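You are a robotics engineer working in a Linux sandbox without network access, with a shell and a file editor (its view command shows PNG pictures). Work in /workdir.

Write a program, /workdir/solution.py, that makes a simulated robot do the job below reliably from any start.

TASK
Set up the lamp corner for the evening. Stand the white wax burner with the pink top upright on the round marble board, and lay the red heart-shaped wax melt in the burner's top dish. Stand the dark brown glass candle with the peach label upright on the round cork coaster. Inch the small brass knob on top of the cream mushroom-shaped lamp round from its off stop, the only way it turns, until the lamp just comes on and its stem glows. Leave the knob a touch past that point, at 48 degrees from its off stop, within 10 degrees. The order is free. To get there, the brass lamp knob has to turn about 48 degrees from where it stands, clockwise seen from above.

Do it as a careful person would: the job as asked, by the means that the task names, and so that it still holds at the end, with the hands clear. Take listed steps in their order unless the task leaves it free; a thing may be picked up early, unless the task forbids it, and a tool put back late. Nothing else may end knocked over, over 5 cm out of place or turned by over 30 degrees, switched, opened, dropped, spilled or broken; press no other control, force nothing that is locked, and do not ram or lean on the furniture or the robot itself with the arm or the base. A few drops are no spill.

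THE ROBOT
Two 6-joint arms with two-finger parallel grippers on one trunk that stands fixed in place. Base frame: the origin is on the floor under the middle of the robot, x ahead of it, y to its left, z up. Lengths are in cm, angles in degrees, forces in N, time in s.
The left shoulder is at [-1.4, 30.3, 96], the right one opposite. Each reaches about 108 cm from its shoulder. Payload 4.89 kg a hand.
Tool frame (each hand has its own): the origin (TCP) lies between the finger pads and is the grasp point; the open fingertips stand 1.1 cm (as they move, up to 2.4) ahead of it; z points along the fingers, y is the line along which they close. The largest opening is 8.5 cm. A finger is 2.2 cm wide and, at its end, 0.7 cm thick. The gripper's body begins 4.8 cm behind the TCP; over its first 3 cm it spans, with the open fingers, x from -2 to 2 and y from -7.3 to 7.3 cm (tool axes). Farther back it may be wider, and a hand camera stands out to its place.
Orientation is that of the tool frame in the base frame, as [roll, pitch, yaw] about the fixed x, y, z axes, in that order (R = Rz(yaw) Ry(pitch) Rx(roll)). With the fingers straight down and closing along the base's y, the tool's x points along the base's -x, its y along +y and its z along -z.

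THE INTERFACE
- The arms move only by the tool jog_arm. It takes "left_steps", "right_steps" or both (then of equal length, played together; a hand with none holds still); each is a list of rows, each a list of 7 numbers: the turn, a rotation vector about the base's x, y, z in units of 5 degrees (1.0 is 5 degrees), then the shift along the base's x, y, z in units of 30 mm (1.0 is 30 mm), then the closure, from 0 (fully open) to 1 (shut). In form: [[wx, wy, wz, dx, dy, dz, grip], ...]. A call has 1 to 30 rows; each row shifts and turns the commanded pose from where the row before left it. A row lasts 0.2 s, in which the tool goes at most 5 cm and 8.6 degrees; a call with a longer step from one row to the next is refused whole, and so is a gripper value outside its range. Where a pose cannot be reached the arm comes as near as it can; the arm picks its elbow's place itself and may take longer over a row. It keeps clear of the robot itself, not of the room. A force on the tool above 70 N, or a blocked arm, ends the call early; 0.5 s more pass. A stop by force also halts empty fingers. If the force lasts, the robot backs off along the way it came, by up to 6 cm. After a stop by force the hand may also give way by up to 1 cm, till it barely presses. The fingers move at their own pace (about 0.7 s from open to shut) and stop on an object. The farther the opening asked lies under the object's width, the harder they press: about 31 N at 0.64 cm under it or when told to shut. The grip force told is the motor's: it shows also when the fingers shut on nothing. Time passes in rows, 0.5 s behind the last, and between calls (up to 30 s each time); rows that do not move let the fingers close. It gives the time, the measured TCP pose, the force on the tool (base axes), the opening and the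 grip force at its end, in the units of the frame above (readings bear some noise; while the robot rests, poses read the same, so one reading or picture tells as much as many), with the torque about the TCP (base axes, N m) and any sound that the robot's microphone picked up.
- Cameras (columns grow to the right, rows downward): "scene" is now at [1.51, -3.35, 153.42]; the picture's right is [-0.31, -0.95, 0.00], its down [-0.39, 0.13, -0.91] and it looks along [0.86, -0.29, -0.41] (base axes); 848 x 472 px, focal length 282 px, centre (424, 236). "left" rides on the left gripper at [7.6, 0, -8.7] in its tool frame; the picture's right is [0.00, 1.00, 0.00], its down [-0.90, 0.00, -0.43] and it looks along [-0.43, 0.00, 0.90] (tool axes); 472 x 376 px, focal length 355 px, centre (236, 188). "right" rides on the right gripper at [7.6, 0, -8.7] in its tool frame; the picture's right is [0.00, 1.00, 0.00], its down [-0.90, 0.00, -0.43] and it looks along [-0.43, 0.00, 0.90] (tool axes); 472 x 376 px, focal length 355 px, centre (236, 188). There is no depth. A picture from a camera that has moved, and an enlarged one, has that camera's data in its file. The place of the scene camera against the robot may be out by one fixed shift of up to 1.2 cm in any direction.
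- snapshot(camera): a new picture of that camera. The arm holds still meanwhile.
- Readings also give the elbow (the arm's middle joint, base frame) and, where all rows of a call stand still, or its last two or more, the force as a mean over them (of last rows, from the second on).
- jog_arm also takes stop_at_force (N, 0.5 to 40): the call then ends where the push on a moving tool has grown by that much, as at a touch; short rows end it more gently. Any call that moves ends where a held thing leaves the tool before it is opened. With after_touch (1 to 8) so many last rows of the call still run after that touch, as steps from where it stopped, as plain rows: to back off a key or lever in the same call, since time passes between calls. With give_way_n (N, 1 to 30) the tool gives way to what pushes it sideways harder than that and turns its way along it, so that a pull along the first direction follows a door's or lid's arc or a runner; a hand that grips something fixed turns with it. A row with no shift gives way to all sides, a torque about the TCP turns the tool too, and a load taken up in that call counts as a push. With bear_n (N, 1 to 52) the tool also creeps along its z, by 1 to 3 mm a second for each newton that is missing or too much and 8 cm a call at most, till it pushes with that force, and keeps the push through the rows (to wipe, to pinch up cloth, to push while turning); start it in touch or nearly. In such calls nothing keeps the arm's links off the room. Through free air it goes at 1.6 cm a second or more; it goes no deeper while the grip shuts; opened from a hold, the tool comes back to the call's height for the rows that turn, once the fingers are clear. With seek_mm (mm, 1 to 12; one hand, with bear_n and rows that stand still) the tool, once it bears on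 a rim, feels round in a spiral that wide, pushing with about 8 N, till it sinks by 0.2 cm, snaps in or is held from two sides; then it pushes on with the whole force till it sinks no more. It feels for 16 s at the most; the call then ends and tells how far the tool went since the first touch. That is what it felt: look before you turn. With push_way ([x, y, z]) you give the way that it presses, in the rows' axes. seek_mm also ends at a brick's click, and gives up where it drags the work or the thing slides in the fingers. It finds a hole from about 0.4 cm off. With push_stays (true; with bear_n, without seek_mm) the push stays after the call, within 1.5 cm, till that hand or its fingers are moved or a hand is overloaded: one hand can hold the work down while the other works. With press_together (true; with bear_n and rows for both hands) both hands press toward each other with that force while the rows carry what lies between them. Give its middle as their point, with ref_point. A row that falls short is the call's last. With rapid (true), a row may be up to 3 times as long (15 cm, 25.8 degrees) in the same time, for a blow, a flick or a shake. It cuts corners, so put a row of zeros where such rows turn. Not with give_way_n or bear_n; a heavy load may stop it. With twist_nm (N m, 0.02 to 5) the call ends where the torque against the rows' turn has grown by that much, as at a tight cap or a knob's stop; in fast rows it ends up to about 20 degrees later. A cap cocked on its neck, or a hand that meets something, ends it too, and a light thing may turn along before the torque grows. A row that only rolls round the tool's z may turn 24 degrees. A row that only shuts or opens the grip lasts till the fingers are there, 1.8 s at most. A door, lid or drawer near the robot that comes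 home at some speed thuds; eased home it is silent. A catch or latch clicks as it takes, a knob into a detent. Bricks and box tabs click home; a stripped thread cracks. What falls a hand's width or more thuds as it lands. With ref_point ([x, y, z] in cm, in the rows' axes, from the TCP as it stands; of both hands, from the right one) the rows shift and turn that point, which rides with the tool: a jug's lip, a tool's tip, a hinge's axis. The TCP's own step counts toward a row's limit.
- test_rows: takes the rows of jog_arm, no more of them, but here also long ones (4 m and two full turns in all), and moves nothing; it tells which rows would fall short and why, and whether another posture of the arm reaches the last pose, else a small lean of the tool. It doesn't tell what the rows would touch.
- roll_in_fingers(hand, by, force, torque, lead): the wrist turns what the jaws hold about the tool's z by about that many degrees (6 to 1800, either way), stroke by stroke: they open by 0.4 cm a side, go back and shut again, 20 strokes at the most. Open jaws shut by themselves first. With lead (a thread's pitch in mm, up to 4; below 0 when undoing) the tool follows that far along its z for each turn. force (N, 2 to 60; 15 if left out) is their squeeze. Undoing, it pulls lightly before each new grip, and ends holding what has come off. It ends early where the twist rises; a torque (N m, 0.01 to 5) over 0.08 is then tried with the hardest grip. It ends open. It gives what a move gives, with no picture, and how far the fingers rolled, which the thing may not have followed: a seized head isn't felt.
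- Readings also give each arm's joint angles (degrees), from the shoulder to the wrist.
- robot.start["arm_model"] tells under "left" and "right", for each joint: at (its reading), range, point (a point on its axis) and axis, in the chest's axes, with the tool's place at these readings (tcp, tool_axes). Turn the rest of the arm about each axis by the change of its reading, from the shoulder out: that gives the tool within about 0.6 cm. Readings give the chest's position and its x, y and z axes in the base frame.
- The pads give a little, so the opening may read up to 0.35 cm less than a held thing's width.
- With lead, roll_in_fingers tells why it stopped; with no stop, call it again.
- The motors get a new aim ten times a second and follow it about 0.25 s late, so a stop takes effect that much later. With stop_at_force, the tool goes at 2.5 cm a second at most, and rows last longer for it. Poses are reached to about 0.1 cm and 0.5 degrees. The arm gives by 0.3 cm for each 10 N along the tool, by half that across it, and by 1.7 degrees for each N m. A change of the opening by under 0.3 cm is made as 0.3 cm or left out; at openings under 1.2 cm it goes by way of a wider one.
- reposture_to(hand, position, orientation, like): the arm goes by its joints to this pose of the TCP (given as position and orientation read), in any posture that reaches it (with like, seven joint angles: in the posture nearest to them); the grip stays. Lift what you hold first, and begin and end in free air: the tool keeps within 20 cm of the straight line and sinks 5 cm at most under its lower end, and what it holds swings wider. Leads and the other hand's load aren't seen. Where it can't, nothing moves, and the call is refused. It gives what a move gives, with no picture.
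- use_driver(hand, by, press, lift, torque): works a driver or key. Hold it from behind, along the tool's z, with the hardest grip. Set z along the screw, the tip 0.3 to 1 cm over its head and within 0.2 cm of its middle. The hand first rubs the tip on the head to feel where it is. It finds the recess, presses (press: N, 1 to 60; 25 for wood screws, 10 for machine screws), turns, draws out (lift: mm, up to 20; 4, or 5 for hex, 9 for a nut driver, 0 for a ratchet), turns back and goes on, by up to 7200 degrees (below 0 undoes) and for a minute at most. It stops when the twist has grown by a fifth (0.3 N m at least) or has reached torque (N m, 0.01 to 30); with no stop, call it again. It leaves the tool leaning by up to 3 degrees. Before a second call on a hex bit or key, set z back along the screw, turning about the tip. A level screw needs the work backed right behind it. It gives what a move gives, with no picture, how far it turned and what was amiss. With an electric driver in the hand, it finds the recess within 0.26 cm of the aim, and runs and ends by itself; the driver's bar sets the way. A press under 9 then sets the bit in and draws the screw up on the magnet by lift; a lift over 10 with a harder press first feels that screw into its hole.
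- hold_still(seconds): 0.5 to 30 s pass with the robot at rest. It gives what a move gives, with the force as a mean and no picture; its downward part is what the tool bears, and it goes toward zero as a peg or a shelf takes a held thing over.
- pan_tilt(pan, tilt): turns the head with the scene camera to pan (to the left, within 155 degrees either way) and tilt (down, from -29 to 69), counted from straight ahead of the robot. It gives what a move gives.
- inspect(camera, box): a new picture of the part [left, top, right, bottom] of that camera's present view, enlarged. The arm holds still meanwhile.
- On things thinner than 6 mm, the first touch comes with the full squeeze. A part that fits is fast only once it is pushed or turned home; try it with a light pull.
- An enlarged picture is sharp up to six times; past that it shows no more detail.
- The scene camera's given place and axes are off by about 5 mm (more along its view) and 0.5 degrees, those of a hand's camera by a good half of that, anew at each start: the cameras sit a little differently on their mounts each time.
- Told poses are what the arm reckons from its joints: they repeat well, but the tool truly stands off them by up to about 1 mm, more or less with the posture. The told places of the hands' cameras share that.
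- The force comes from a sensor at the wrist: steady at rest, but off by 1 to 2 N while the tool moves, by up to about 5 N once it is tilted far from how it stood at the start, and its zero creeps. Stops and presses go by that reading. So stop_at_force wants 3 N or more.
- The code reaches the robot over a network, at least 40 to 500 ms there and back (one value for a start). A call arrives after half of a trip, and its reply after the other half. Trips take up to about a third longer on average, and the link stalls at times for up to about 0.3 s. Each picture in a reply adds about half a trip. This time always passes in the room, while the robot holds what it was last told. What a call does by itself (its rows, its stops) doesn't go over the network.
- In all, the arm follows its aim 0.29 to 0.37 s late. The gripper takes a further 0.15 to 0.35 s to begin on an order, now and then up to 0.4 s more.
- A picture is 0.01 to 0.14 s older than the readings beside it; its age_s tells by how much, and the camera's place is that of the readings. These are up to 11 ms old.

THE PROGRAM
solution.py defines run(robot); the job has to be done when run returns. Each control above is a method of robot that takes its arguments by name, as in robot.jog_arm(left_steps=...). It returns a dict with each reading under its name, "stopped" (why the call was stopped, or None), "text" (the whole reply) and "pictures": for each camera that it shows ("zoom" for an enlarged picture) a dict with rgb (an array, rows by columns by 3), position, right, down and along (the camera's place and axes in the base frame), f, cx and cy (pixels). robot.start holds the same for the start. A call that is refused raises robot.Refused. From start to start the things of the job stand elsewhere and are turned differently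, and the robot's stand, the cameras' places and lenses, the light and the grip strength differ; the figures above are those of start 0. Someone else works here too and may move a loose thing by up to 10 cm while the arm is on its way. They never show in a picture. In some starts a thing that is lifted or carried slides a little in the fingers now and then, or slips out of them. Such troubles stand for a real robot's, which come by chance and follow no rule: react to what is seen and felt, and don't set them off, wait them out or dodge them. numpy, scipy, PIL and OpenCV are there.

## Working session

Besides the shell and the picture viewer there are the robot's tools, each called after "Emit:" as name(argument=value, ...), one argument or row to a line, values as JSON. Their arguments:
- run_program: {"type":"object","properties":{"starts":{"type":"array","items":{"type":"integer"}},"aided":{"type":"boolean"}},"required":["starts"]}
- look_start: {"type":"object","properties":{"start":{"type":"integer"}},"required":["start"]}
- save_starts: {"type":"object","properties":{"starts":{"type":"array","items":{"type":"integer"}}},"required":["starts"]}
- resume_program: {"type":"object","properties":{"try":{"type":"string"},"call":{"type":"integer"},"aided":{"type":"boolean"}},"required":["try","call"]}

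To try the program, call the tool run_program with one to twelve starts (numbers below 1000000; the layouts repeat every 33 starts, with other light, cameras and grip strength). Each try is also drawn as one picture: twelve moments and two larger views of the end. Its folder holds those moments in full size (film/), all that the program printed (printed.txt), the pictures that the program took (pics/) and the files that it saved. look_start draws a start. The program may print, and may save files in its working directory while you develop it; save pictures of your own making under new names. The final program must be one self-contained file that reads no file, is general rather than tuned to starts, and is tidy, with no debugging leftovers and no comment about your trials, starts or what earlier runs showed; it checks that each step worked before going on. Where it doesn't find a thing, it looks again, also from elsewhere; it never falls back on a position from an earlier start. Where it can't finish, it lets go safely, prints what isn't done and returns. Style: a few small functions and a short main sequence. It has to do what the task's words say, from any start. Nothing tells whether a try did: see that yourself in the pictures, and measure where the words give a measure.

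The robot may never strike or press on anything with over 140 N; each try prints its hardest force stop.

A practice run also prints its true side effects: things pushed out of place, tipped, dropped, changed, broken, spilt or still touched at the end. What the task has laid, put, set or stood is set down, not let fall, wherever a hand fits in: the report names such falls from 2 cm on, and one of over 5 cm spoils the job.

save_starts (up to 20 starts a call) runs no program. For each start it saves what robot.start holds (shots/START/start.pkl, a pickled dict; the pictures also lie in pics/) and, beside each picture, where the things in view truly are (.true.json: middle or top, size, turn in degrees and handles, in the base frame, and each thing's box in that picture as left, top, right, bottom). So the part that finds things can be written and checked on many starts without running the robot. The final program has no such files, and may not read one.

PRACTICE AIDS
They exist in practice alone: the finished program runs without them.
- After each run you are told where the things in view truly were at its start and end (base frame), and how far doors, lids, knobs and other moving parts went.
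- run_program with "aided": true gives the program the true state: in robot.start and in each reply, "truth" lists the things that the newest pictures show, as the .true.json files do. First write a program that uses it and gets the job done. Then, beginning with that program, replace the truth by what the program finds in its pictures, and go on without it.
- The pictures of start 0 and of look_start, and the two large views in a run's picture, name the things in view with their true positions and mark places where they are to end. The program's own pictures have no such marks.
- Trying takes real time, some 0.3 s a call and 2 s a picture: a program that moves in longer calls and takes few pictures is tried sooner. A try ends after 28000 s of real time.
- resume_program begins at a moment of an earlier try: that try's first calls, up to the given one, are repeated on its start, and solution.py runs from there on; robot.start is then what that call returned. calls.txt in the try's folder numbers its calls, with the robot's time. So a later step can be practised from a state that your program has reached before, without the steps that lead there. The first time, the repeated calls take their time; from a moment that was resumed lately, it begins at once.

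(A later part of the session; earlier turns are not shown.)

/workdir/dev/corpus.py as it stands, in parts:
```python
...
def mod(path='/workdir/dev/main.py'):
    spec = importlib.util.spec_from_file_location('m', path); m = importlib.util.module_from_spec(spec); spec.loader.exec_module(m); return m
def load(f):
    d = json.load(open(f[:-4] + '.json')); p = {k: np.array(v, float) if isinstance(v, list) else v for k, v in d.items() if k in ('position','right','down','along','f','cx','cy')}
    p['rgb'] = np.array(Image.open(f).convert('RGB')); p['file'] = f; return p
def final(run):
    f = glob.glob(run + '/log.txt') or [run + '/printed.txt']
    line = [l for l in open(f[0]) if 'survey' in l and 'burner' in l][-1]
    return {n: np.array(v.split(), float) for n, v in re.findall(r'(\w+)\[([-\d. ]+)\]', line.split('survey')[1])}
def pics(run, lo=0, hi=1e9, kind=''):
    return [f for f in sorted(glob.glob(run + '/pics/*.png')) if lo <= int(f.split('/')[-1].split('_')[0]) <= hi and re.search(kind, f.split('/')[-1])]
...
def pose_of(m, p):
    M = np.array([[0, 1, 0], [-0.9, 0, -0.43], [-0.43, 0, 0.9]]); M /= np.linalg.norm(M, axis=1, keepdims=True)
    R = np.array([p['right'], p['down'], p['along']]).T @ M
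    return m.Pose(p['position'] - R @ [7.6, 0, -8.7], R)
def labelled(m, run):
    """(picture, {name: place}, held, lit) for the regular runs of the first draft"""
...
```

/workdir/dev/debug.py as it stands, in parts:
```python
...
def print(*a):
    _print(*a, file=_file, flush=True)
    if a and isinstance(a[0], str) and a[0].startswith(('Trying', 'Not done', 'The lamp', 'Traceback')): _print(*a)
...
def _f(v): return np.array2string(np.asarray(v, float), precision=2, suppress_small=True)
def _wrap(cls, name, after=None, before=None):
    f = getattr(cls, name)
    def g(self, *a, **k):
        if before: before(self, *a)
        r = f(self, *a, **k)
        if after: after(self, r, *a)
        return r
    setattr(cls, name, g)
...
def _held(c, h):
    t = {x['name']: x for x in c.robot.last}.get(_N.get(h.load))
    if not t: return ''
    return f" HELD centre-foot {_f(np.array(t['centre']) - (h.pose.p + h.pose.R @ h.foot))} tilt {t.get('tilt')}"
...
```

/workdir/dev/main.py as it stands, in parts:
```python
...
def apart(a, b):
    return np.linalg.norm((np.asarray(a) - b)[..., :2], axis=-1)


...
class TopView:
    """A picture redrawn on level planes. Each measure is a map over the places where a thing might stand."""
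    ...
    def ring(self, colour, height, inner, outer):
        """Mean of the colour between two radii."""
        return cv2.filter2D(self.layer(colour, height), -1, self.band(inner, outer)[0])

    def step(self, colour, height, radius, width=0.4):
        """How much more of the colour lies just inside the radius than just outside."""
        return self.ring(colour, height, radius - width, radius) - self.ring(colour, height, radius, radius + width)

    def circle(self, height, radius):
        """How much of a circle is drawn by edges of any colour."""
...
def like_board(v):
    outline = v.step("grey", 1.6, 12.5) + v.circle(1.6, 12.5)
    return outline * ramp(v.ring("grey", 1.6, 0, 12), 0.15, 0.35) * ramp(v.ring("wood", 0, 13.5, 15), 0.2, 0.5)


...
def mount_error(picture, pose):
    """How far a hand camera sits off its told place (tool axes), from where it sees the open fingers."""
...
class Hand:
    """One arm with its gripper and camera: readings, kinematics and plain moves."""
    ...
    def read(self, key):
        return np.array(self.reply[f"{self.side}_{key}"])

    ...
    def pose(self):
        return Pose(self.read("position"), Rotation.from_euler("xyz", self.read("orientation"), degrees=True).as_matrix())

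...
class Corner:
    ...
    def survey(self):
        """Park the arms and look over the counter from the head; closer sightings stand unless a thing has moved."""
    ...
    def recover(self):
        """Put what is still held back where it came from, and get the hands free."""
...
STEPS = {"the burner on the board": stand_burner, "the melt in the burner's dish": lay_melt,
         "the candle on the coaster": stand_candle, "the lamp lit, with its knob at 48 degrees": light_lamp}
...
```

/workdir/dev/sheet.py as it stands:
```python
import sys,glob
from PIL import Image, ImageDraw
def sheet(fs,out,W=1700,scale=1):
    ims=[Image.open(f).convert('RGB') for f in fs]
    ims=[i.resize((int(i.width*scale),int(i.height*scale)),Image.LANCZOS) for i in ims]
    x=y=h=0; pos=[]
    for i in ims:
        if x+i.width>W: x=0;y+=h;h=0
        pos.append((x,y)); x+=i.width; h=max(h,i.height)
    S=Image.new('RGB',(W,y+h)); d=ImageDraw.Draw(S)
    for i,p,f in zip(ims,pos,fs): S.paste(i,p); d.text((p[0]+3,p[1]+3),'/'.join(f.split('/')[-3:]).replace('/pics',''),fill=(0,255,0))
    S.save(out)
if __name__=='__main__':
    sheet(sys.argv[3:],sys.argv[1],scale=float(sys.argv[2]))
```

```bash
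cd /workdir && for s in 127592 510759; do echo == $s; grep -A16 "PLAN candle" runs/010_start$s/log.txt | head -14 | grep -v survey | cut -c1-220; done; echo; sed -n 80,96p runs/010_start127592/calls.txt; echo; sed -n 80,100p runs/010_start510759/calls.txt | tr '\n' ';'; for s in 615588 867612; do echo == $s;  grep -B3 -A3 -m2 "Trying" runs/010_start$s/log.txt | cut -c1-220; done
```

```text
== 127592
  [87] PLAN candle left Grip(tilt=0, side=0) -33 25
  [90] glance left candle [62.05  5.25 91.  ] F [-0.6  0.1  0.3] 
  [92] glance left candle [62.05  5.25 91.  ] F [-0.6 -0.1  0.3] 
  [93] feel_down left 0.04 F [-0.8  0.4  0.5]
  [94] shut 6.34 40.6 F [-0.3  0.2  3.1]
  [97] glance left coaster [84.55 17.85 91.  ] F [-4.7 -2.6  7.6] 
Trying again: the candle slipped out of the fingers
  [108] glance left coaster [90.5 20.3 91. ] F [-0.6  0.6 -0.3] 
  [110] glance left candle [83.55 17.25 91.  ] F [-0.3  0.8  0.2] 
Trying again: no hand can bring the candle to the coaster
  [117] glance left coaster [90.5  20.25 91.  ] F [-1.   0.2 -0.6] 
  [119] glance left candle [83.6 17.3 91. ] F [-0.7  0.4  0.3] 
== 510759
  [87] PLAN candle right Grip(tilt=15, side=0) 39 -15
  [90] glance right candle [71.9  11.55 91.  ] F [-0.2  0.   0.6] 
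  [92] glance right candle [71.9 11.6 91. ] F [-0.2  0.2  0.2] 
  [93] feel_down left 0.04 F [-0.4  0.   0.9]
  [94] shut 6.28 30.6 F [-0.2  0.   3.3]
  [97] glance right coaster [ 97.25 -25.8   91.  ] F [-1.2  1.8  2.6] 
  [99] glance right coaster [101.4 -32.3  91. ] F [-1.8  1.5  5. ] 
Trying again: the right arm has no clear way
  [103] feel_down left 3.95 F [-0.5  0.4 -0.6]
Trying again: no hand can be brought over the place to look
Trying again: no hand can be brought over the place to look

80 141.6 s inspect
81 141.8 s inspect
82 141.9 s inspect
83 151.8 s jog_arm
84 151.9 s snapshot
85 156.3 s jog_arm
86 160.6 s jog_arm
87 160.7 s snapshot
88 165.4 s jog_arm
89 169.5 s jog_arm
90 169.6 s snapshot
91 171.5 s jog_arm
92 171.6 s snapshot
93 175.6 s jog_arm
94 177.9 s jog_arm
95 179.7 s jog_arm
96 183.3 s jog_arm

80 137.0 s inspect;81 137.1 s inspect;82 137.2 s inspect;83 147.0 s jog_arm;84 147.1 s snapshot;85 151.8 s jog_arm;86 155.5 s jog_arm;87 155.6 s snapshot;88 160.2 s jog_arm;89 165.1 s jog_arm;90 165.2 s snapshot;91 167.2 s jog_arm;92 167.3 s snapshot;93 171.1 s jog_arm;94 173.2 s jog_arm;95 175.0 s jog_arm;96 180.5 s jog_arm;97 180.6 s snapshot;98 183.4 s jog_arm;99 183.5 s snapshot;100 185.1 s jog_arm;== 615588
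  knob 47.0
[147 276.0s] survey board[ 73.4 -42.1  91. ] pot[ 77.3 -49.9  92.6] mug[86.6 22.3 91. ] burner[ 69.7 -38.3  92.6] coaster[87.7  4.8 91. ] candle[87.9  4.8 91.6] melt[ 69.6 -38.4 101. ] lamp[ 99.1 -42.3  91. ]
[151 276.0s] survey board[ 73.4 -42.1  91. ] pot[ 77.3 -49.9  92.6] mug[86.6 22.3 91. ] burner[ 69.7 -38.3  92.6] coaster[87.7  4.8 91. ] candle[87.9  4.8 91.6] melt[ 69.6 -38.4 101. ] lamp[ 99.1 -42.3  91. ]
Trying again: the board is not where it was seen
[158 292.7s] survey pot[ 77.3 -49.9  92.6] mug[86.6 22.3 91. ] burner[ 69.7 -38.3  92.6] coaster[87.7  4.8 91. ] candle[87.9  4.8 91.6] melt[ 69.6 -38.4 101. ] lamp[ 99.1 -42.3  91. ] board[ 72.1 -41.8  91. ]
  [160] glance right board [ 73.1 -42.6  91. ] F [0.  0.  0.1] 
  [162] glance right burner [ 69.65 -38.35  92.6 ] F [ 0.1  0.5 -0.2] 
--
  [169] glance right burner [ 69.65 -38.3   92.6 ] F [0.5 0.3 0.3] 
  [171] glance right melt [ 69.6 -38.4 101. ] F [ 0.2  0.5 -0.3] 
[176 319.3s] survey pot[ 77.2 -49.9  92.6] mug[86.6 22.3 91. ] burner[ 69.7 -38.3  92.6] coaster[87.7  4.8 91. ] candle[87.9  4.8 91.6] melt[ 69.6 -38.4 101. ] lamp[ 99.1 -42.3  91. ] board[ 73.1 -42.6  91. ]
Trying again: the right arm has no clear way
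[180 319.3s] survey pot[ 77.2 -49.9  92.6] mug[86.6 22.3 91. ] burner[ 69.7 -38.3  92.6] coaster[87.7  4.8 91. ] candle[87.9  4.8 91.6] melt[ 69.6 -38.4 101. ] lamp[ 99.1 -42.3  91. ] board[ 73.1 -42.6  91. ]
Trying again: the right arm has no clear way
[184 319.3s] survey pot[ 77.2 -49.9  92.6] mug[86.6 22.3 91. ] burner[ 69.7 -38.3  92.6] coaster[87.7  4.8 91. ] candle[87.9  4.8 91.6] melt[ 69.6 -38.4 101. ] lamp[ 99.1 -42.3  91. ] board[ 73.1 -42.6  91. ]
== 867612
  [90] glance left candle [65.1   3.65 91.  ] F [-0.1  2.   0.1] 
  [92] glance left candle [65.1   3.65 91.  ] F [0.  2.  0.7] 
  [94] feel_down left 3.38 F [0.2 2.1 0.3]
Trying again: the fingers met something on their way to the candle
[102 178.7s] survey board[ 78.4 -42.2  91. ] pot[ 82.1 -50.   92.6] mug[92.2 23.7 91. ] burner[ 74.4 -38.5  92.6] coaster[97.3  4.  91. ] candle[65.  10.7 91. ] melt[ 74.3 -38.3 101. ] lamp[105.2 -42.5  91. ]
  [104] glance left coaster [97.15  4.   91.  ] F [0.1 2.  0.6] 
  [106] glance left candle [64.65 10.   91.  ] F [ 0.1 -0.1  0. ] 
```

```bash
cd /workdir && P=runs/010_start127592/pics; Q=runs/010_start510759/pics; S=runs/010_start867612/pics; f(){ ls $1/*_{right,left}.png | sort | sed -n "$2"; }; python3 dev/sheet.py my/z.png 0.9 $(f $P '22,26p') $(f $Q '22,25p') $(f $S '22,23p;25p'); grep -E "HELD|glance .* (coaster|burner)" runs/010_start510759/log.txt | head -0; grep -h -A1 -E "shut 6" runs/010_start*/log.txt | grep -o "F \[.*" | paste - - 
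```

```text
F [-0.3  0.2  3.1]	F [-4.7 -2.6  7.6] 
F [0.5 0.2 0.4]	F [ 0.1  0.  -2.1] 
F [ 0.7 -0.6  0.3]	F [-0.3  0.  -2.5] 
F [-0.3  0.4  0.6]	F [-0.1  1.  -2.9] 
F [-0.2  0.   3.3]	F [-1.2  1.8  2.6] 
F [ 0.2  0.1 -0.1]	F [-0.1  0.3 -2.7] 
F [-0.2 -0.9 -0.3]	F [-0.9 -0.1 -2. ] 
F [ 0.  -0.7  0.5]	F [ 0.1  0.  -2.5] 
F [-0.7 -1.1 -0.5]	F [-0.4  0.3 -2.5] 
F [-1.2 -0.1  1.1]	F [-1.1 -1.1 -0.7] 
F [0.5 2.1 3.4]	F [ 0.3  1.8 -2.1] 
F [-0.6  0.1 -0.2]	F [ 0.   0.9 -2.5] 
```

View /workdir/my/z.png

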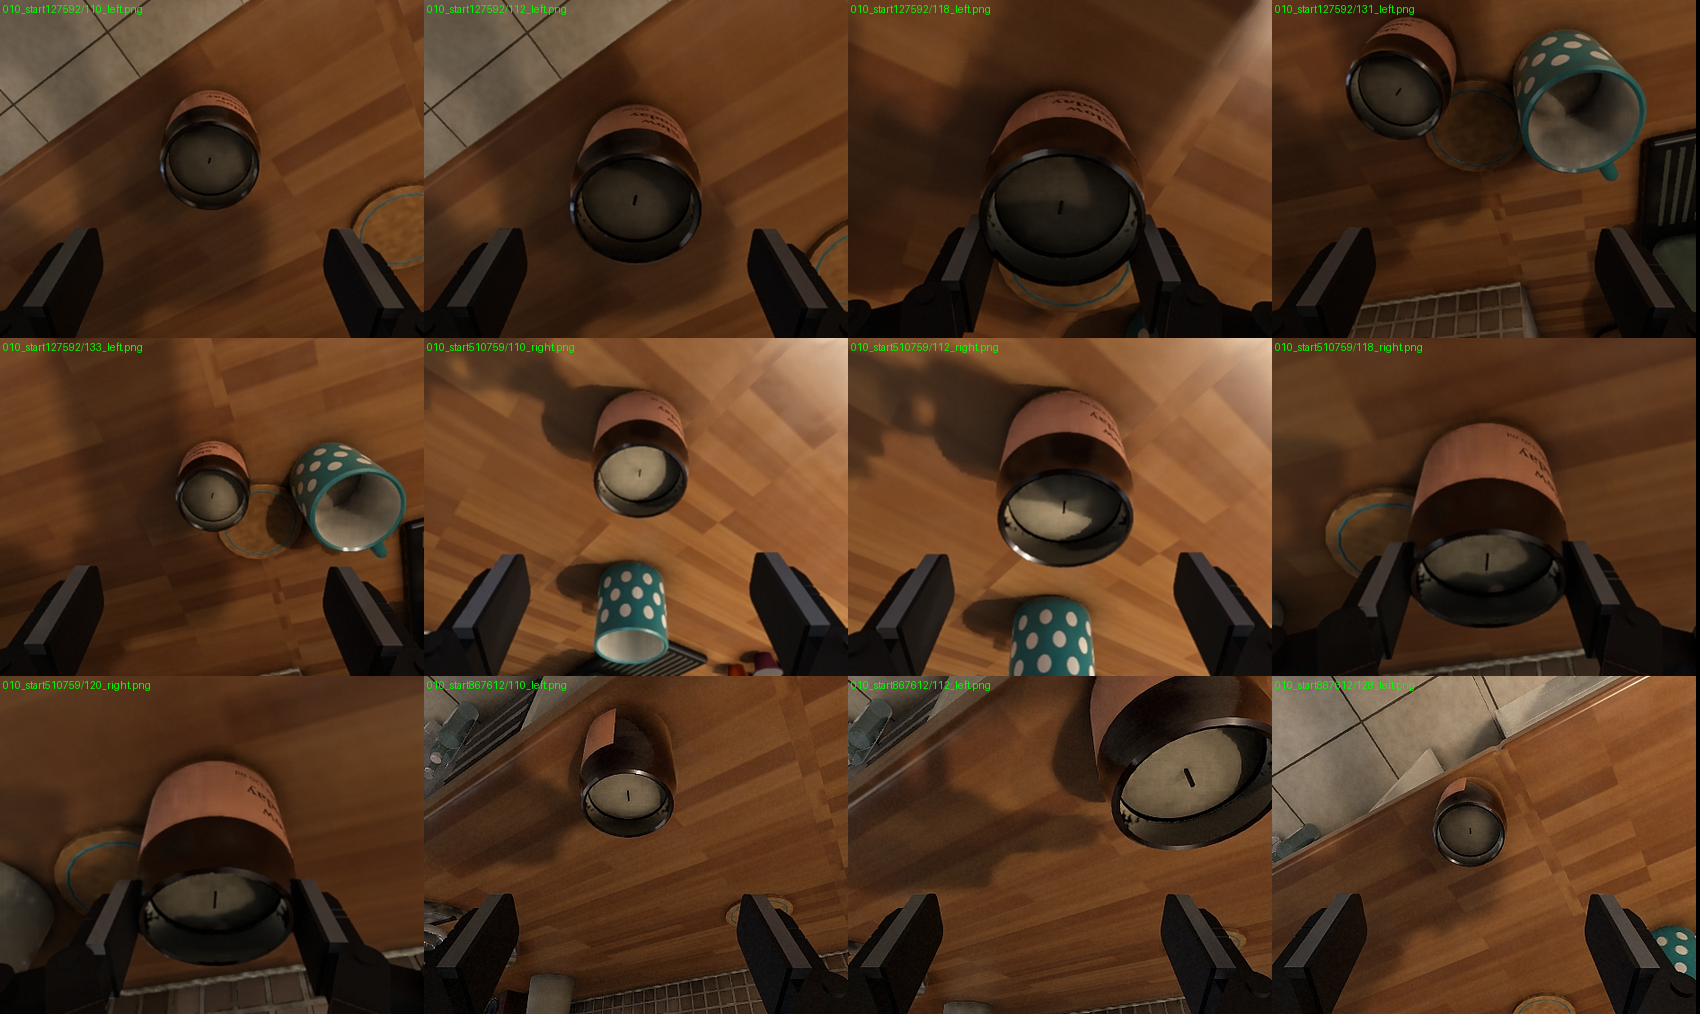

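```bash
cd /workdir && cat > /tmp/probe.py <<'E'

_follow = Hand.follow
def _legs(self, poses, **options):
    if not self.load or options: return _follow(self, poses, **options)
    for i in range(0, len(poses), 2):
        part = poses[i:i + 2]
        try: ok = _follow(self, part + part[-1:] * 2)
        finally: print('   leg', self.load, self.reply['time'], _f(self.pose.p), self.read('opening'), self.read('force'), self.read('ft_torque'), {k: v for k, v in self.reply.items() if 'mean' in k and self.side in k}, self.reply['stopped'])
        if self.load == 'candle':
            self.robot.snapshot(camera=self.side); print('      ', _held(_C[0], self))
        if not ok: return False
    print(self.reply['text'], list(self.reply)) if self.load == 'melt' else 0
    return True
Hand.follow = _legs
_C = []
_wrap(Corner, '__init__', lambda c, r, *a: _C.append(c))
STEPS.pop("the lamp lit, with its knob at 48 degrees")
_att = attempt
def attempt(c, step):
    for rounds in range(2):
        try:
            c.recover(); c.survey()
            if step(c): return 0
        except Trouble as t: print('Trying again:', t)
    return 0
E
cat dev/main.py dev/debug.py /tmp/probe.py > solution.py
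```

```text
(no output)
```

Emit:
run_program(
  starts=[127592,510759],
  aided=true,
)

```text
start 127592: the program ran to its end; ended at 256 s after 161 calls; force stops 0; side effects: none; picture: runs/011_start127592/film.png
truly, at the start (base frame, cm): wax burner middle [82.1, -12.5, 96.3], turned 49.0 degrees; marble board top [73.2, -37.5, 92.6], turned 180.0 degrees; wax melt middle [70.2, -4.5, 91.6], turned -178.0 degrees; wax burner dish top [82.1, -12.5, 99.4], turned 49.0 degrees; jar candle middle [62.0, 5.3, 94.6], turned -146.0 degrees; cork coaster middle [79.1, 14.8, 91.3], turned 128.0 degrees; brass lamp knob middle [99.3, -37.2, 122.2], turned to 0.0 degrees (shut 0.0, open 90.0)
truly, at the end (base frame, cm): wax burner middle [69.2, -33.2, 97.9], turned 22.0 degrees; marble board top [73.2, -37.5, 92.6], turned 180.0 degrees; wax melt middle [69.4, -32.8, 101.6], turned 159.0 degrees; wax burner dish top [69.2, -33.2, 101.0], turned 22.0 degrees; jar candle middle [79.1, 14.9, 95.2], turned -89.0 degrees; cork coaster middle [79.1, 14.8, 91.3], turned 128.0 degrees; brass lamp knob middle [99.3, -37.2, 122.2], turned to 0.0 degrees (shut 0.0, open 90.0)
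truly, parts that move: brass lamp knob turns from 0 (shut) to 90 (open) degrees: 0 at the start, 0 to 0 on the way, 0 at the end; speaker play button slides from 0 (shut) to 3 (open) mm: -0 at the start, -0 to -0 on the way, -0 at the end; volume down button slides from 0 (shut) to 3 (open) mm: -0 at the start, -0 to -0 on the way, -0 at the end; pod lid turns from 0 (shut) to 95 (open) degrees: -0 at the start, -0 to -0 on the way, -0 at the end; top baking drawer slides from 0 (shut) to 390 (open) mm: 0 at the start, 0 to 0 on the way, 0 at the end
The lamp corner is set up.

start 510759: the program ran to its end; ended at 321 s after 224 calls; force stops 1, the hardest at 70 N; side effects: none; picture: runs/011_start510759/film.png
truly, at the start (base frame, cm): wax burner middle [61.2, -1.9, 96.3], turned -106.0 degrees; marble board top [73.2, -42.5, 92.6], turned 180.0 degrees; wax melt middle [61.8, -23.6, 91.6], turned -177.0 degrees; wax burner dish top [61.2, -1.9, 99.4], turned -106.0 degrees; jar candle middle [71.8, 11.6, 94.6], turned -102.0 degrees; cork coaster middle [93.0, -19.3, 91.3], turned 86.0 degrees; brass lamp knob middle [99.3, -42.2, 122.2], turned to 0.0 degrees (shut 0.0, open 90.0)
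truly, at the end (base frame, cm): wax burner middle [69.3, -38.0, 97.9], turned -140.0 degrees; marble board top [73.2, -42.5, 92.6], turned 180.0 degrees; wax melt middle [69.3, -37.8, 101.6], turned 170.0 degrees; wax burner dish top [69.3, -38.0, 101.0], turned -140.0 degrees; jar candle middle [92.9, -19.3, 95.2], turned -146.0 degrees; cork coaster middle [93.0, -19.3, 91.3], turned 86.0 degrees; brass lamp knob middle [99.3, -42.2, 122.2], turned to 0.0 degrees (shut 0.0, open 90.0)
truly, parts that move: brass lamp knob turns from 0 (shut) to 90 (open) degrees: 0 at the start, 0 to 0 on the way, 0 at the end; speaker play button slides from 0 (shut) to 3 (open) mm: -0 at the start, -0 to -0 on the way, -0 at the end; volume up button slides from 0 (shut) to 3 (open) mm: -0 at the start, -0 to -0 on the way, -0 at the end; pod lid turns from 0 (shut) to 95 (open) degrees: -0 at the start, -0 to -0 on the way, -0 at the end; top baking drawer slides from 0 (shut) to 390 (open) mm: 0 at the start, 0 to 0 on the way, 0 at the end
Trying again: the right arm was stopped: stopped in row 3 (right hand): the force on the tool passed its limit at 70 N (the readings are from after the stop); the commanded pose is now the measured one
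The lamp corner is set up.
```

```bash
cd /workdir && for s in 127592 510759; do echo == $s; grep -A44 "PLAN candle" runs/011_start$s/log.txt | head -44 | grep -v survey | cut -c1-170 | sed -z 's/None\n *HELD centre-foot//g'; done; grep -m1 -A22 "^time" runs/011_start127592/log.txt | cut -c1-400 | grep -i -E "mean|force"
```

```text
== 127592
  [111] PLAN candle left Grip(tilt=0, side=0) -33 25
  [114] glance left candle [62.1  5.3 91. ] err[0.1 0. ] F [-0.4  0.6  0.6] 
  [116] glance left candle [62.05  5.25 91.  ] err[ 0.05 -0.05] F [-0.8  0.3  1. ] 
  [117] feel_down left -0.03 F [-0.5  0.1  0.6]
  [118] shut 6.34 40.3 F [-0.7  0.3  3. ]
   leg candle 207.7 [62.07  5.32 96.87] 6.34 [-0.3  0.2 -2.4] [-0.04 -0.04 -0.01] {'left_mean force': [-0.5, 0.36, -2.47]}  [-0.01  0.09  3.64] tilt 0
   leg candle 209.5 [62.08  5.33 98.28] 6.34 [-0.5  0.4 -2.9] [-0.08 -0.07 -0.01] {'left_mean force': [-0.57, 0.41, -2.84]}  [-0.02  0.08  3.63] tilt 0
   leg candle 211.1 [62.09  5.33 98.28] 6.34 [-0.3  0.5 -3. ] [-0.09 -0.04 -0.01] {'left_mean force': [-0.41, 0.37, -2.91]}  [-0.03  0.08  3.63] tilt 0
   leg candle 212.8 [65.53  7.17 98.32] 6.34 [-0.8  0.3 -2.1] [-0.06 -0.12  0.02] {'left_mean force': [-0.71, 0.27, -2.12]}  [-0.05  0.03  3.59] tilt 0
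   leg candle 214.6 [68.95  9.19 98.23] 6.34 [-1.  -0.1 -2.3] [ 0.   -0.15  0.  ] {'left_mean force': [-0.72, 0.09, -2.16]}  [-0.11 -0.02  3.58] tilt 0
   leg candle 216.4 [72.38 10.97 98.35] 6.34 [-0.9  0.4 -2.3] [-0.08 -0.13  0.01] {'left_mean force': [-0.52, -0.03, -2.27]}  [-0.1   0.06  3.66] tilt 1
   leg candle 218.2 [74.15 12.01 98.22] 6.34 [-1.2  0.4 -2.5] [-0.07 -0.17  0.  ] {'left_mean force': [-0.75, 0.39, -2.09]}  [-0.08 -0.05  3.59] tilt 0
   leg candle 219.9 [74.16 12.01 98.3 ] 6.34 [-0.9  0.3 -2.3] [-0.06 -0.13  0.  ] {'left_mean force': [-1.02, 0.31, -2.27]}  [-0.09 -0.05  3.61] tilt 0
   leg candle 221.7 [77.61 13.89 98.34] 6.34 [-0.8  0.  -2.4] [-0.01 -0.12  0.01] {'left_mean force': [-0.52, 0.14, -2.31]}  [-0.05  0.01  3.57] tilt 0
   leg candle 223.5 [79.25 14.85 98.29] 6.34 [-0.8  0.  -2.5] [-0.02 -0.11  0.  ] {'left_mean force': [-0.54, 0.08, -2.44]}  [-0.05 -0.07  3.62] tilt 0
  [139] glance left coaster [79.15 14.9  91.  ] err[0.05 0.1 ] F [-0.8  0.  -2.5]  HELD centre-foot [-0.05 -0.07  3.62] tilt 0
   leg candle 225.5 [79.13 14.85 98.3 ] 6.34 [-1.   0.1 -2.8] [-0.02 -0.14  0.01] {'left_mean force': [-0.73, 0.2, -2.81]}  [-0.08  0.    3.61] tilt 0
  [143] feel_down left 1.00 F [ 0.1 -0.1 -1. ]
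  [147] glance left candle [79.1 14.9 91.6] err[0. 0.] F [-0.6  0.2 -0.3] 
  [154] glance left coaster [79.25 14.8  91.  ] err[0.15 0.  ] F [-0.9  1.1 -0.3] 
  [156] glance left candle [79.25 14.9  91.6 ] err[0.15 0.  ] F [-0.3  0.  -0.2] 
The lamp corner is set up.
cpu 54
== 510759
  [110] PLAN candle right Grip(tilt=20, side=0) 39 0
  [113] glance right candle [71.85 11.55 91.  ] err[ 0.05 -0.05] F [-0.2 -0.2 -0.1] 
  [115] glance right candle [71.85 11.55 91.  ] err[ 0.05 -0.05] F [-0.4 -0.1  0.4] 
  [116] feel_down left 0.06 F [-0.4 -0.2  0.8]
  [117] shut 6.28 31.1 F [-0.1 -0.1  0.7]
   leg candle 199.4 [71.92 11.54 96.93] 6.28 [-0.9  0.2 -2. ] [-0.05 -0.09 -0.08] {'right_mean force': [-0.79, 0.14, -2.12]}  [-0.06 -0.05  3.67] tilt 0
   leg candle 201.1 [71.94 11.47 98.38] 6.28 [-0.3  0.1 -2.1] [-0.02  0.01 -0.03] {'right_mean force': [-0.59, 0.0, -2.28]}  [ 0.02 -0.08  3.62] tilt 0
   leg candle 202.5 [71.86 11.59 98.4 ] 6.28 [-0.1 -0.2 -2.4] [ 0.02  0.01 -0.02] {'right_mean force': [-0.25, -0.11, -2.34]}  [-0.  -0.   3.6] tilt 0
   leg candle 205.1 [73.94  8.48 99.05] 5.54 [-0.5  1.   9.6] [-0.07  0.21 -0.05] {'right_mean force': [-1.07, 0.29, 7.22]}  [ 0.12 -0.    0.15] tilt 0
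   leg candle 206.7 [75.91  5.77 99.05] 5.54 [-4.   7.8 19.2] [ 0.11  0.26 -0.09] {'right_mean force': [-3.75, 7.08, 19.24]}  [0.15 0.1  0.15] tilt 0
   leg candle 208.3 [78.07  2.54 99.05] 5.58 [-8.2 10.3 30.9] [ 0.32  0.33 -0.06] {'right_mean force': [-6.95, 10.27, 30.43]}  [0.06 0.01 0.15] tilt 0
   leg candle 210.0 [80.29 -0.66 99.02] 5.58 [-8.  12.8 39.5] [ 0.42  0.2  -0.03] {'right_mean force': [-8.15, 12.31, 39.67]}  [0.13 0.   0.18] tilt 0
   leg candle 211.6 [82.34 -3.75 98.98] 5.58 [-10.6  14.   47.7] [0.52 0.37 0.02] {'right_mean force': [-10.24, 13.57, 47.93]}  [0.14 0.   0.22] tilt 0
   leg candle 213.2 [84.42 -6.77 98.88] 5.73 [-11.9  17.   56.1] [ 1.03  0.6  -0.01] {'right_mean force': [-11.06, 16.8, 56.0]}  [ 0.07 -0.02  0.32] tilt 0
   leg candle 214.9 [86.55 -9.93 98.75] 5.85 [-12.5  17.7  60. ] [1.03 0.65 0.01] {'right_mean force': [-12.29, 17.57, 60.19]}  [-0.02 -0.    0.45] tilt 0
  [138] STOPPED stopped in row 3 (right hand): the force on the tool passed its limit at 70 N (the readings are from after the stop); the commanded pose is now the me
   leg candle 216.2 [ 86.77 -10.06  99.06] 5.54 [-0.1 -1.7  6.5] [-0.36  0.03 -0.05] {} stopped in row 3 (right hand): the force on the tool passed its limit at 70 N (the
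        HELD centre-foot [0.   0.03 0.14] tilt 0
Trying again: the right arm was stopped: stopped in row 3 (right hand): the force on the tool passed its limit at 70 N (the readings are from after the stop); the command
   leg candle 218.7 [84.78 -7.15 99.06] 5.54 [ 1.  -2.8  8.5] [-0.04 -0.17 -0.07] {'right_mean force': [1.24, -2.83, 8.11]}  [-0.01  0.03  0.14] tilt 0
   leg candle 220.3 [82.65 -4.02 99.06] 5.54 [ 2.3 -3.6  7.4] [ 0.03 -0.02 -0.02] {'right_mean force': [2.06, -3.2, 7.35]}  [0.01 0.01 0.14] tilt 0
   leg candle 222.0 [80.5  -1.   99.05] 5.54 [ 1.6 -3.6  8.3] [ 0.   -0.07 -0.01] {'right_mean force': [1.47, -3.42, 8.34]}  [ 0.06 -0.01  0.15] tilt 0
   leg candle 223.6 [78.45  2.04 99.06] 5.54 [ 2.2 -4.2  8.5] [-0.2   0.17  0.11] {'right_mean force': [1.85, -3.88, 8.46]}  [-0.   -0.05  0.14] tilt 0
   leg candle 225.2 [76.31  5.11 99.05] 5.54 [ 0.8 -3.   6.6] [-0.28 -0.08 -0.02] {'right_mean force': [0.54, -2.74, 6.82]}  [ 0.06 -0.01  0.15] tilt 0
   leg candle 226.9 [76.29  5.12 99.04] 5.54 [-2.2 -2.4 18. ] [-0.21  0.17 -0.19] {'right_mean force': [-2.06, -2.19, 17.62]}  [ 0.05 -0.05  0.16] tilt 0
   leg candle 228.5 [75.55  6.39 99.05] 5.54 [ 5.  -9.5 27.2] [-0.19 -0.04 -0.01] {'right_mean force': [4.57, -8.82, 27.31]}  [-0.04 -0.01  0.15] tilt 0
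   leg candle 230.2 [73.2   9.86 99.05] 5.58 [  7.7 -10.8  38. ] [-0.21 -0.29 -0.08] {'right_mean force': [7.38, -10.43, 37.94]} None
left_force: [-0.2, 0.3, 0.0]
left_mean force: [-0.23, 0.34, 0.11]
left_grasp_force: 0.1
right_force: [-1.1, -0.3, -0.8]
right_mean force: [-0.96, -0.18, -0.95]
right_grasp_force: 41.4
head pan, tilt: [-10.1, 32.0] ['stopped', 'text', 'time', 'left_position', 'left_orientation', 'left_force', 'left_mean force', 'left_ft_torque', 'left_opening', 'left_grasp_force', 'left_joint angles', 'left_elbow', 'right_position', 'right_orientation', 'right_force', 'right_mean force', 'right_ft_torque', 'right_opening', 'right_grasp_force', 'right_joint angles', 'right_elbow', "right joints a
```

```bash
cd /workdir && cat > /tmp/mug.py <<'E'
import sys; sys.path.insert(0,'/workdir/dev')
from corpus import *
m=mod()
R='/workdir/runs/010_start127592/pics/'
ps=[load(R+f) for f in ('131_left.png','133_left.png')]
sh=m.mount_error(ps[0],pose_of(m,ps[0]))
for p in ps: p['position']=p['position']+pose_of(m,p).R@sh
res=[]
for h in np.arange(7,11.1,.25):
    vs=[m.TopView(p,np.array([86,28,91.]),14,.1) for p in ps]
    for r in np.arange(3.6,5.2,.1):
        s=sum(v.ring('teal',h,r-.3,r)-(v.ring('teal',h,r-.7,r-.4)+v.ring('teal',h,r+.1,r+.4))/2 for v in vs)/2
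        i=np.unravel_index(s.argmax(),s.shape); res.append((round(float(s[i]),2),h,round(r,1),vs[0].places[i].round(1).tolist()))
print(sorted(res)[::-1][:5])
# board terms
for run,ks in (('010_start615588',None),('010_start826000',None)):
    run='/workdir/runs/'+run; at=final(run)
    fs=pics(run,1,1e9,'right')
    for f in fs:
        p=load(f)
        if abs(p['position'][2]-129.7)>1.5 or m.apart(p['position'],at['board'])>12: continue
        v=m.TopView(p,at['board'],20,.1); c=m.apart(v.places,at['board'])<1.2
        s=m.like_board(v); i=np.unravel_index(np.where(c,s,-1).argmax(),s.shape)
        print(f[-28:],round(s[i],2),[round(float(x[i]),2) for x in (v.step('grey',1.6,12.5),v.circle(1.6,12.5),v.ring('grey',1.6,0,12),v.ring('wood',0,13.5,15))], 'circ',[[round(float(v.circle(h,r)[c].max()),2) for r in (12.3,12.5,12.7)] for h in (0,1.6)])
E
python3 /tmp/mug.py
```

```text
[(0.61, np.float64(8.0), np.float64(3.7), [87.6, 28.0, 91.0]), (0.59, np.float64(8.5), np.float64(3.6), [87.3, 27.8, 91.0]), (0.59, np.float64(8.25), np.float64(3.6), [87.4, 27.9, 91.0]), (0.59, np.float64(7.5), np.float64(3.8), [87.9, 28.1, 91.0]), (0.58, np.float64(7.75), np.float64(3.7), [87.7, 28.1, 91.0])]
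art615588/pics/019_right.png 0.72 [0.35, 0.37, 0.51, 0.66] circ [[0.18, 0.23, 0.28], [0.29, 0.37, 0.58]]
art615588/pics/050_right.png 0.64 [0.33, 0.32, 0.49, 0.61] circ [[0.22, 0.19, 0.23], [0.24, 0.32, 0.49]]
art615588/pics/181_right.png 0.37 [0.26, 0.24, 0.3, 0.67] circ [[0.21, 0.19, 0.21], [0.24, 0.34, 0.48]]
art615588/pics/188_right.png 0.52 [0.3, 0.35, 0.31, 0.73] circ [[0.21, 0.22, 0.3], [0.32, 0.39, 0.59]]
art615588/pics/234_right.png 0.42 [0.3, 0.25, 0.3, 0.68] circ [[0.23, 0.21, 0.22], [0.28, 0.33, 0.52]]
art826000/pics/011_right.png 0.35 [0.24, 0.22, 0.58, 0.42] circ [[0.07, 0.16, 0.17], [0.17, 0.23, 0.25]]
art826000/pics/050_right.png 0.56 [0.33, 0.24, 0.63, 0.57] circ [[0.18, 0.24, 0.19], [0.18, 0.24, 0.34]]
art826000/pics/176_right.png 0.36 [0.14, 0.22, 0.38, 0.59] circ [[0.14, 0.19, 0.16], [0.19, 0.22, 0.31]]
art826000/pics/215_right.png 0.44 [0.19, 0.25, 0.41, 0.61] circ [[0.19, 0.23, 0.2], [0.21, 0.25, 0.36]]
```

```bash
cd /workdir && cat > /tmp/b.py <<'E'
import sys; sys.path.insert(0,'/workdir/dev')
from corpus import *
m=mod(); rows=[]; offs=[]
rs=np.arange(12.5,13.25,.1)
for run in sorted(glob.glob('/workdir/runs/00[678]_*'))[::2]:
    n=int(run.split('start')[1]); tr=[t for f in glob.glob(f'/workdir/shots/{n}/pics/*scene*.true.json') for t in (lambda d: d if isinstance(d,list) else sum((v for v in d.values() if isinstance(v,list)),[]))(json.load(open(f))) if isinstance(t,dict) and t.get('name')=='marble board'][0]
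    c0=np.r_[tr['top'][:2],91]
    for p,at,held,lit,kind,k in labelled(m,run):
        if kind=='zoom' or k not in (0,5,27): continue
        v=m.TopView(p,c0,16,.1); c=m.apart(v.places,c0)<1
        rows.append([[v.circle(h,r)[c].max() for r in rs] for h in (1.4,1.6)])
        s=np.where(c,v.circle(1.6,12.8),0); offs.append(v.places[np.unravel_index(s.argmax(),s.shape)]-c0)
print(tr); print(rs); print(np.round(np.mean(rows,0),2)); print(np.round(np.min(rows,0),2)); print(np.mean(offs,0),np.std(offs,0))
E
python3 /tmp/b.py
```

```text
{'name': 'marble board', 'top': [78.2, -42.5, 92.6], 'size': [16.0, 16.0], 'yaw': 180.0}
[12.5 12.6 12.7 12.8 12.9 13.  13.1 13.2]
[[0.31 0.37 0.45 0.52 0.48 0.39 0.35 0.31]
 [0.35 0.42 0.51 0.51 0.41 0.37 0.32 0.29]]
[[0.26 0.31 0.34 0.44 0.38 0.34 0.3  0.26]
 [0.29 0.34 0.42 0.43 0.35 0.31 0.27 0.24]]
[-0.09666667  0.05        0.        ] [0.12775845 0.12583057 0.        ]
```

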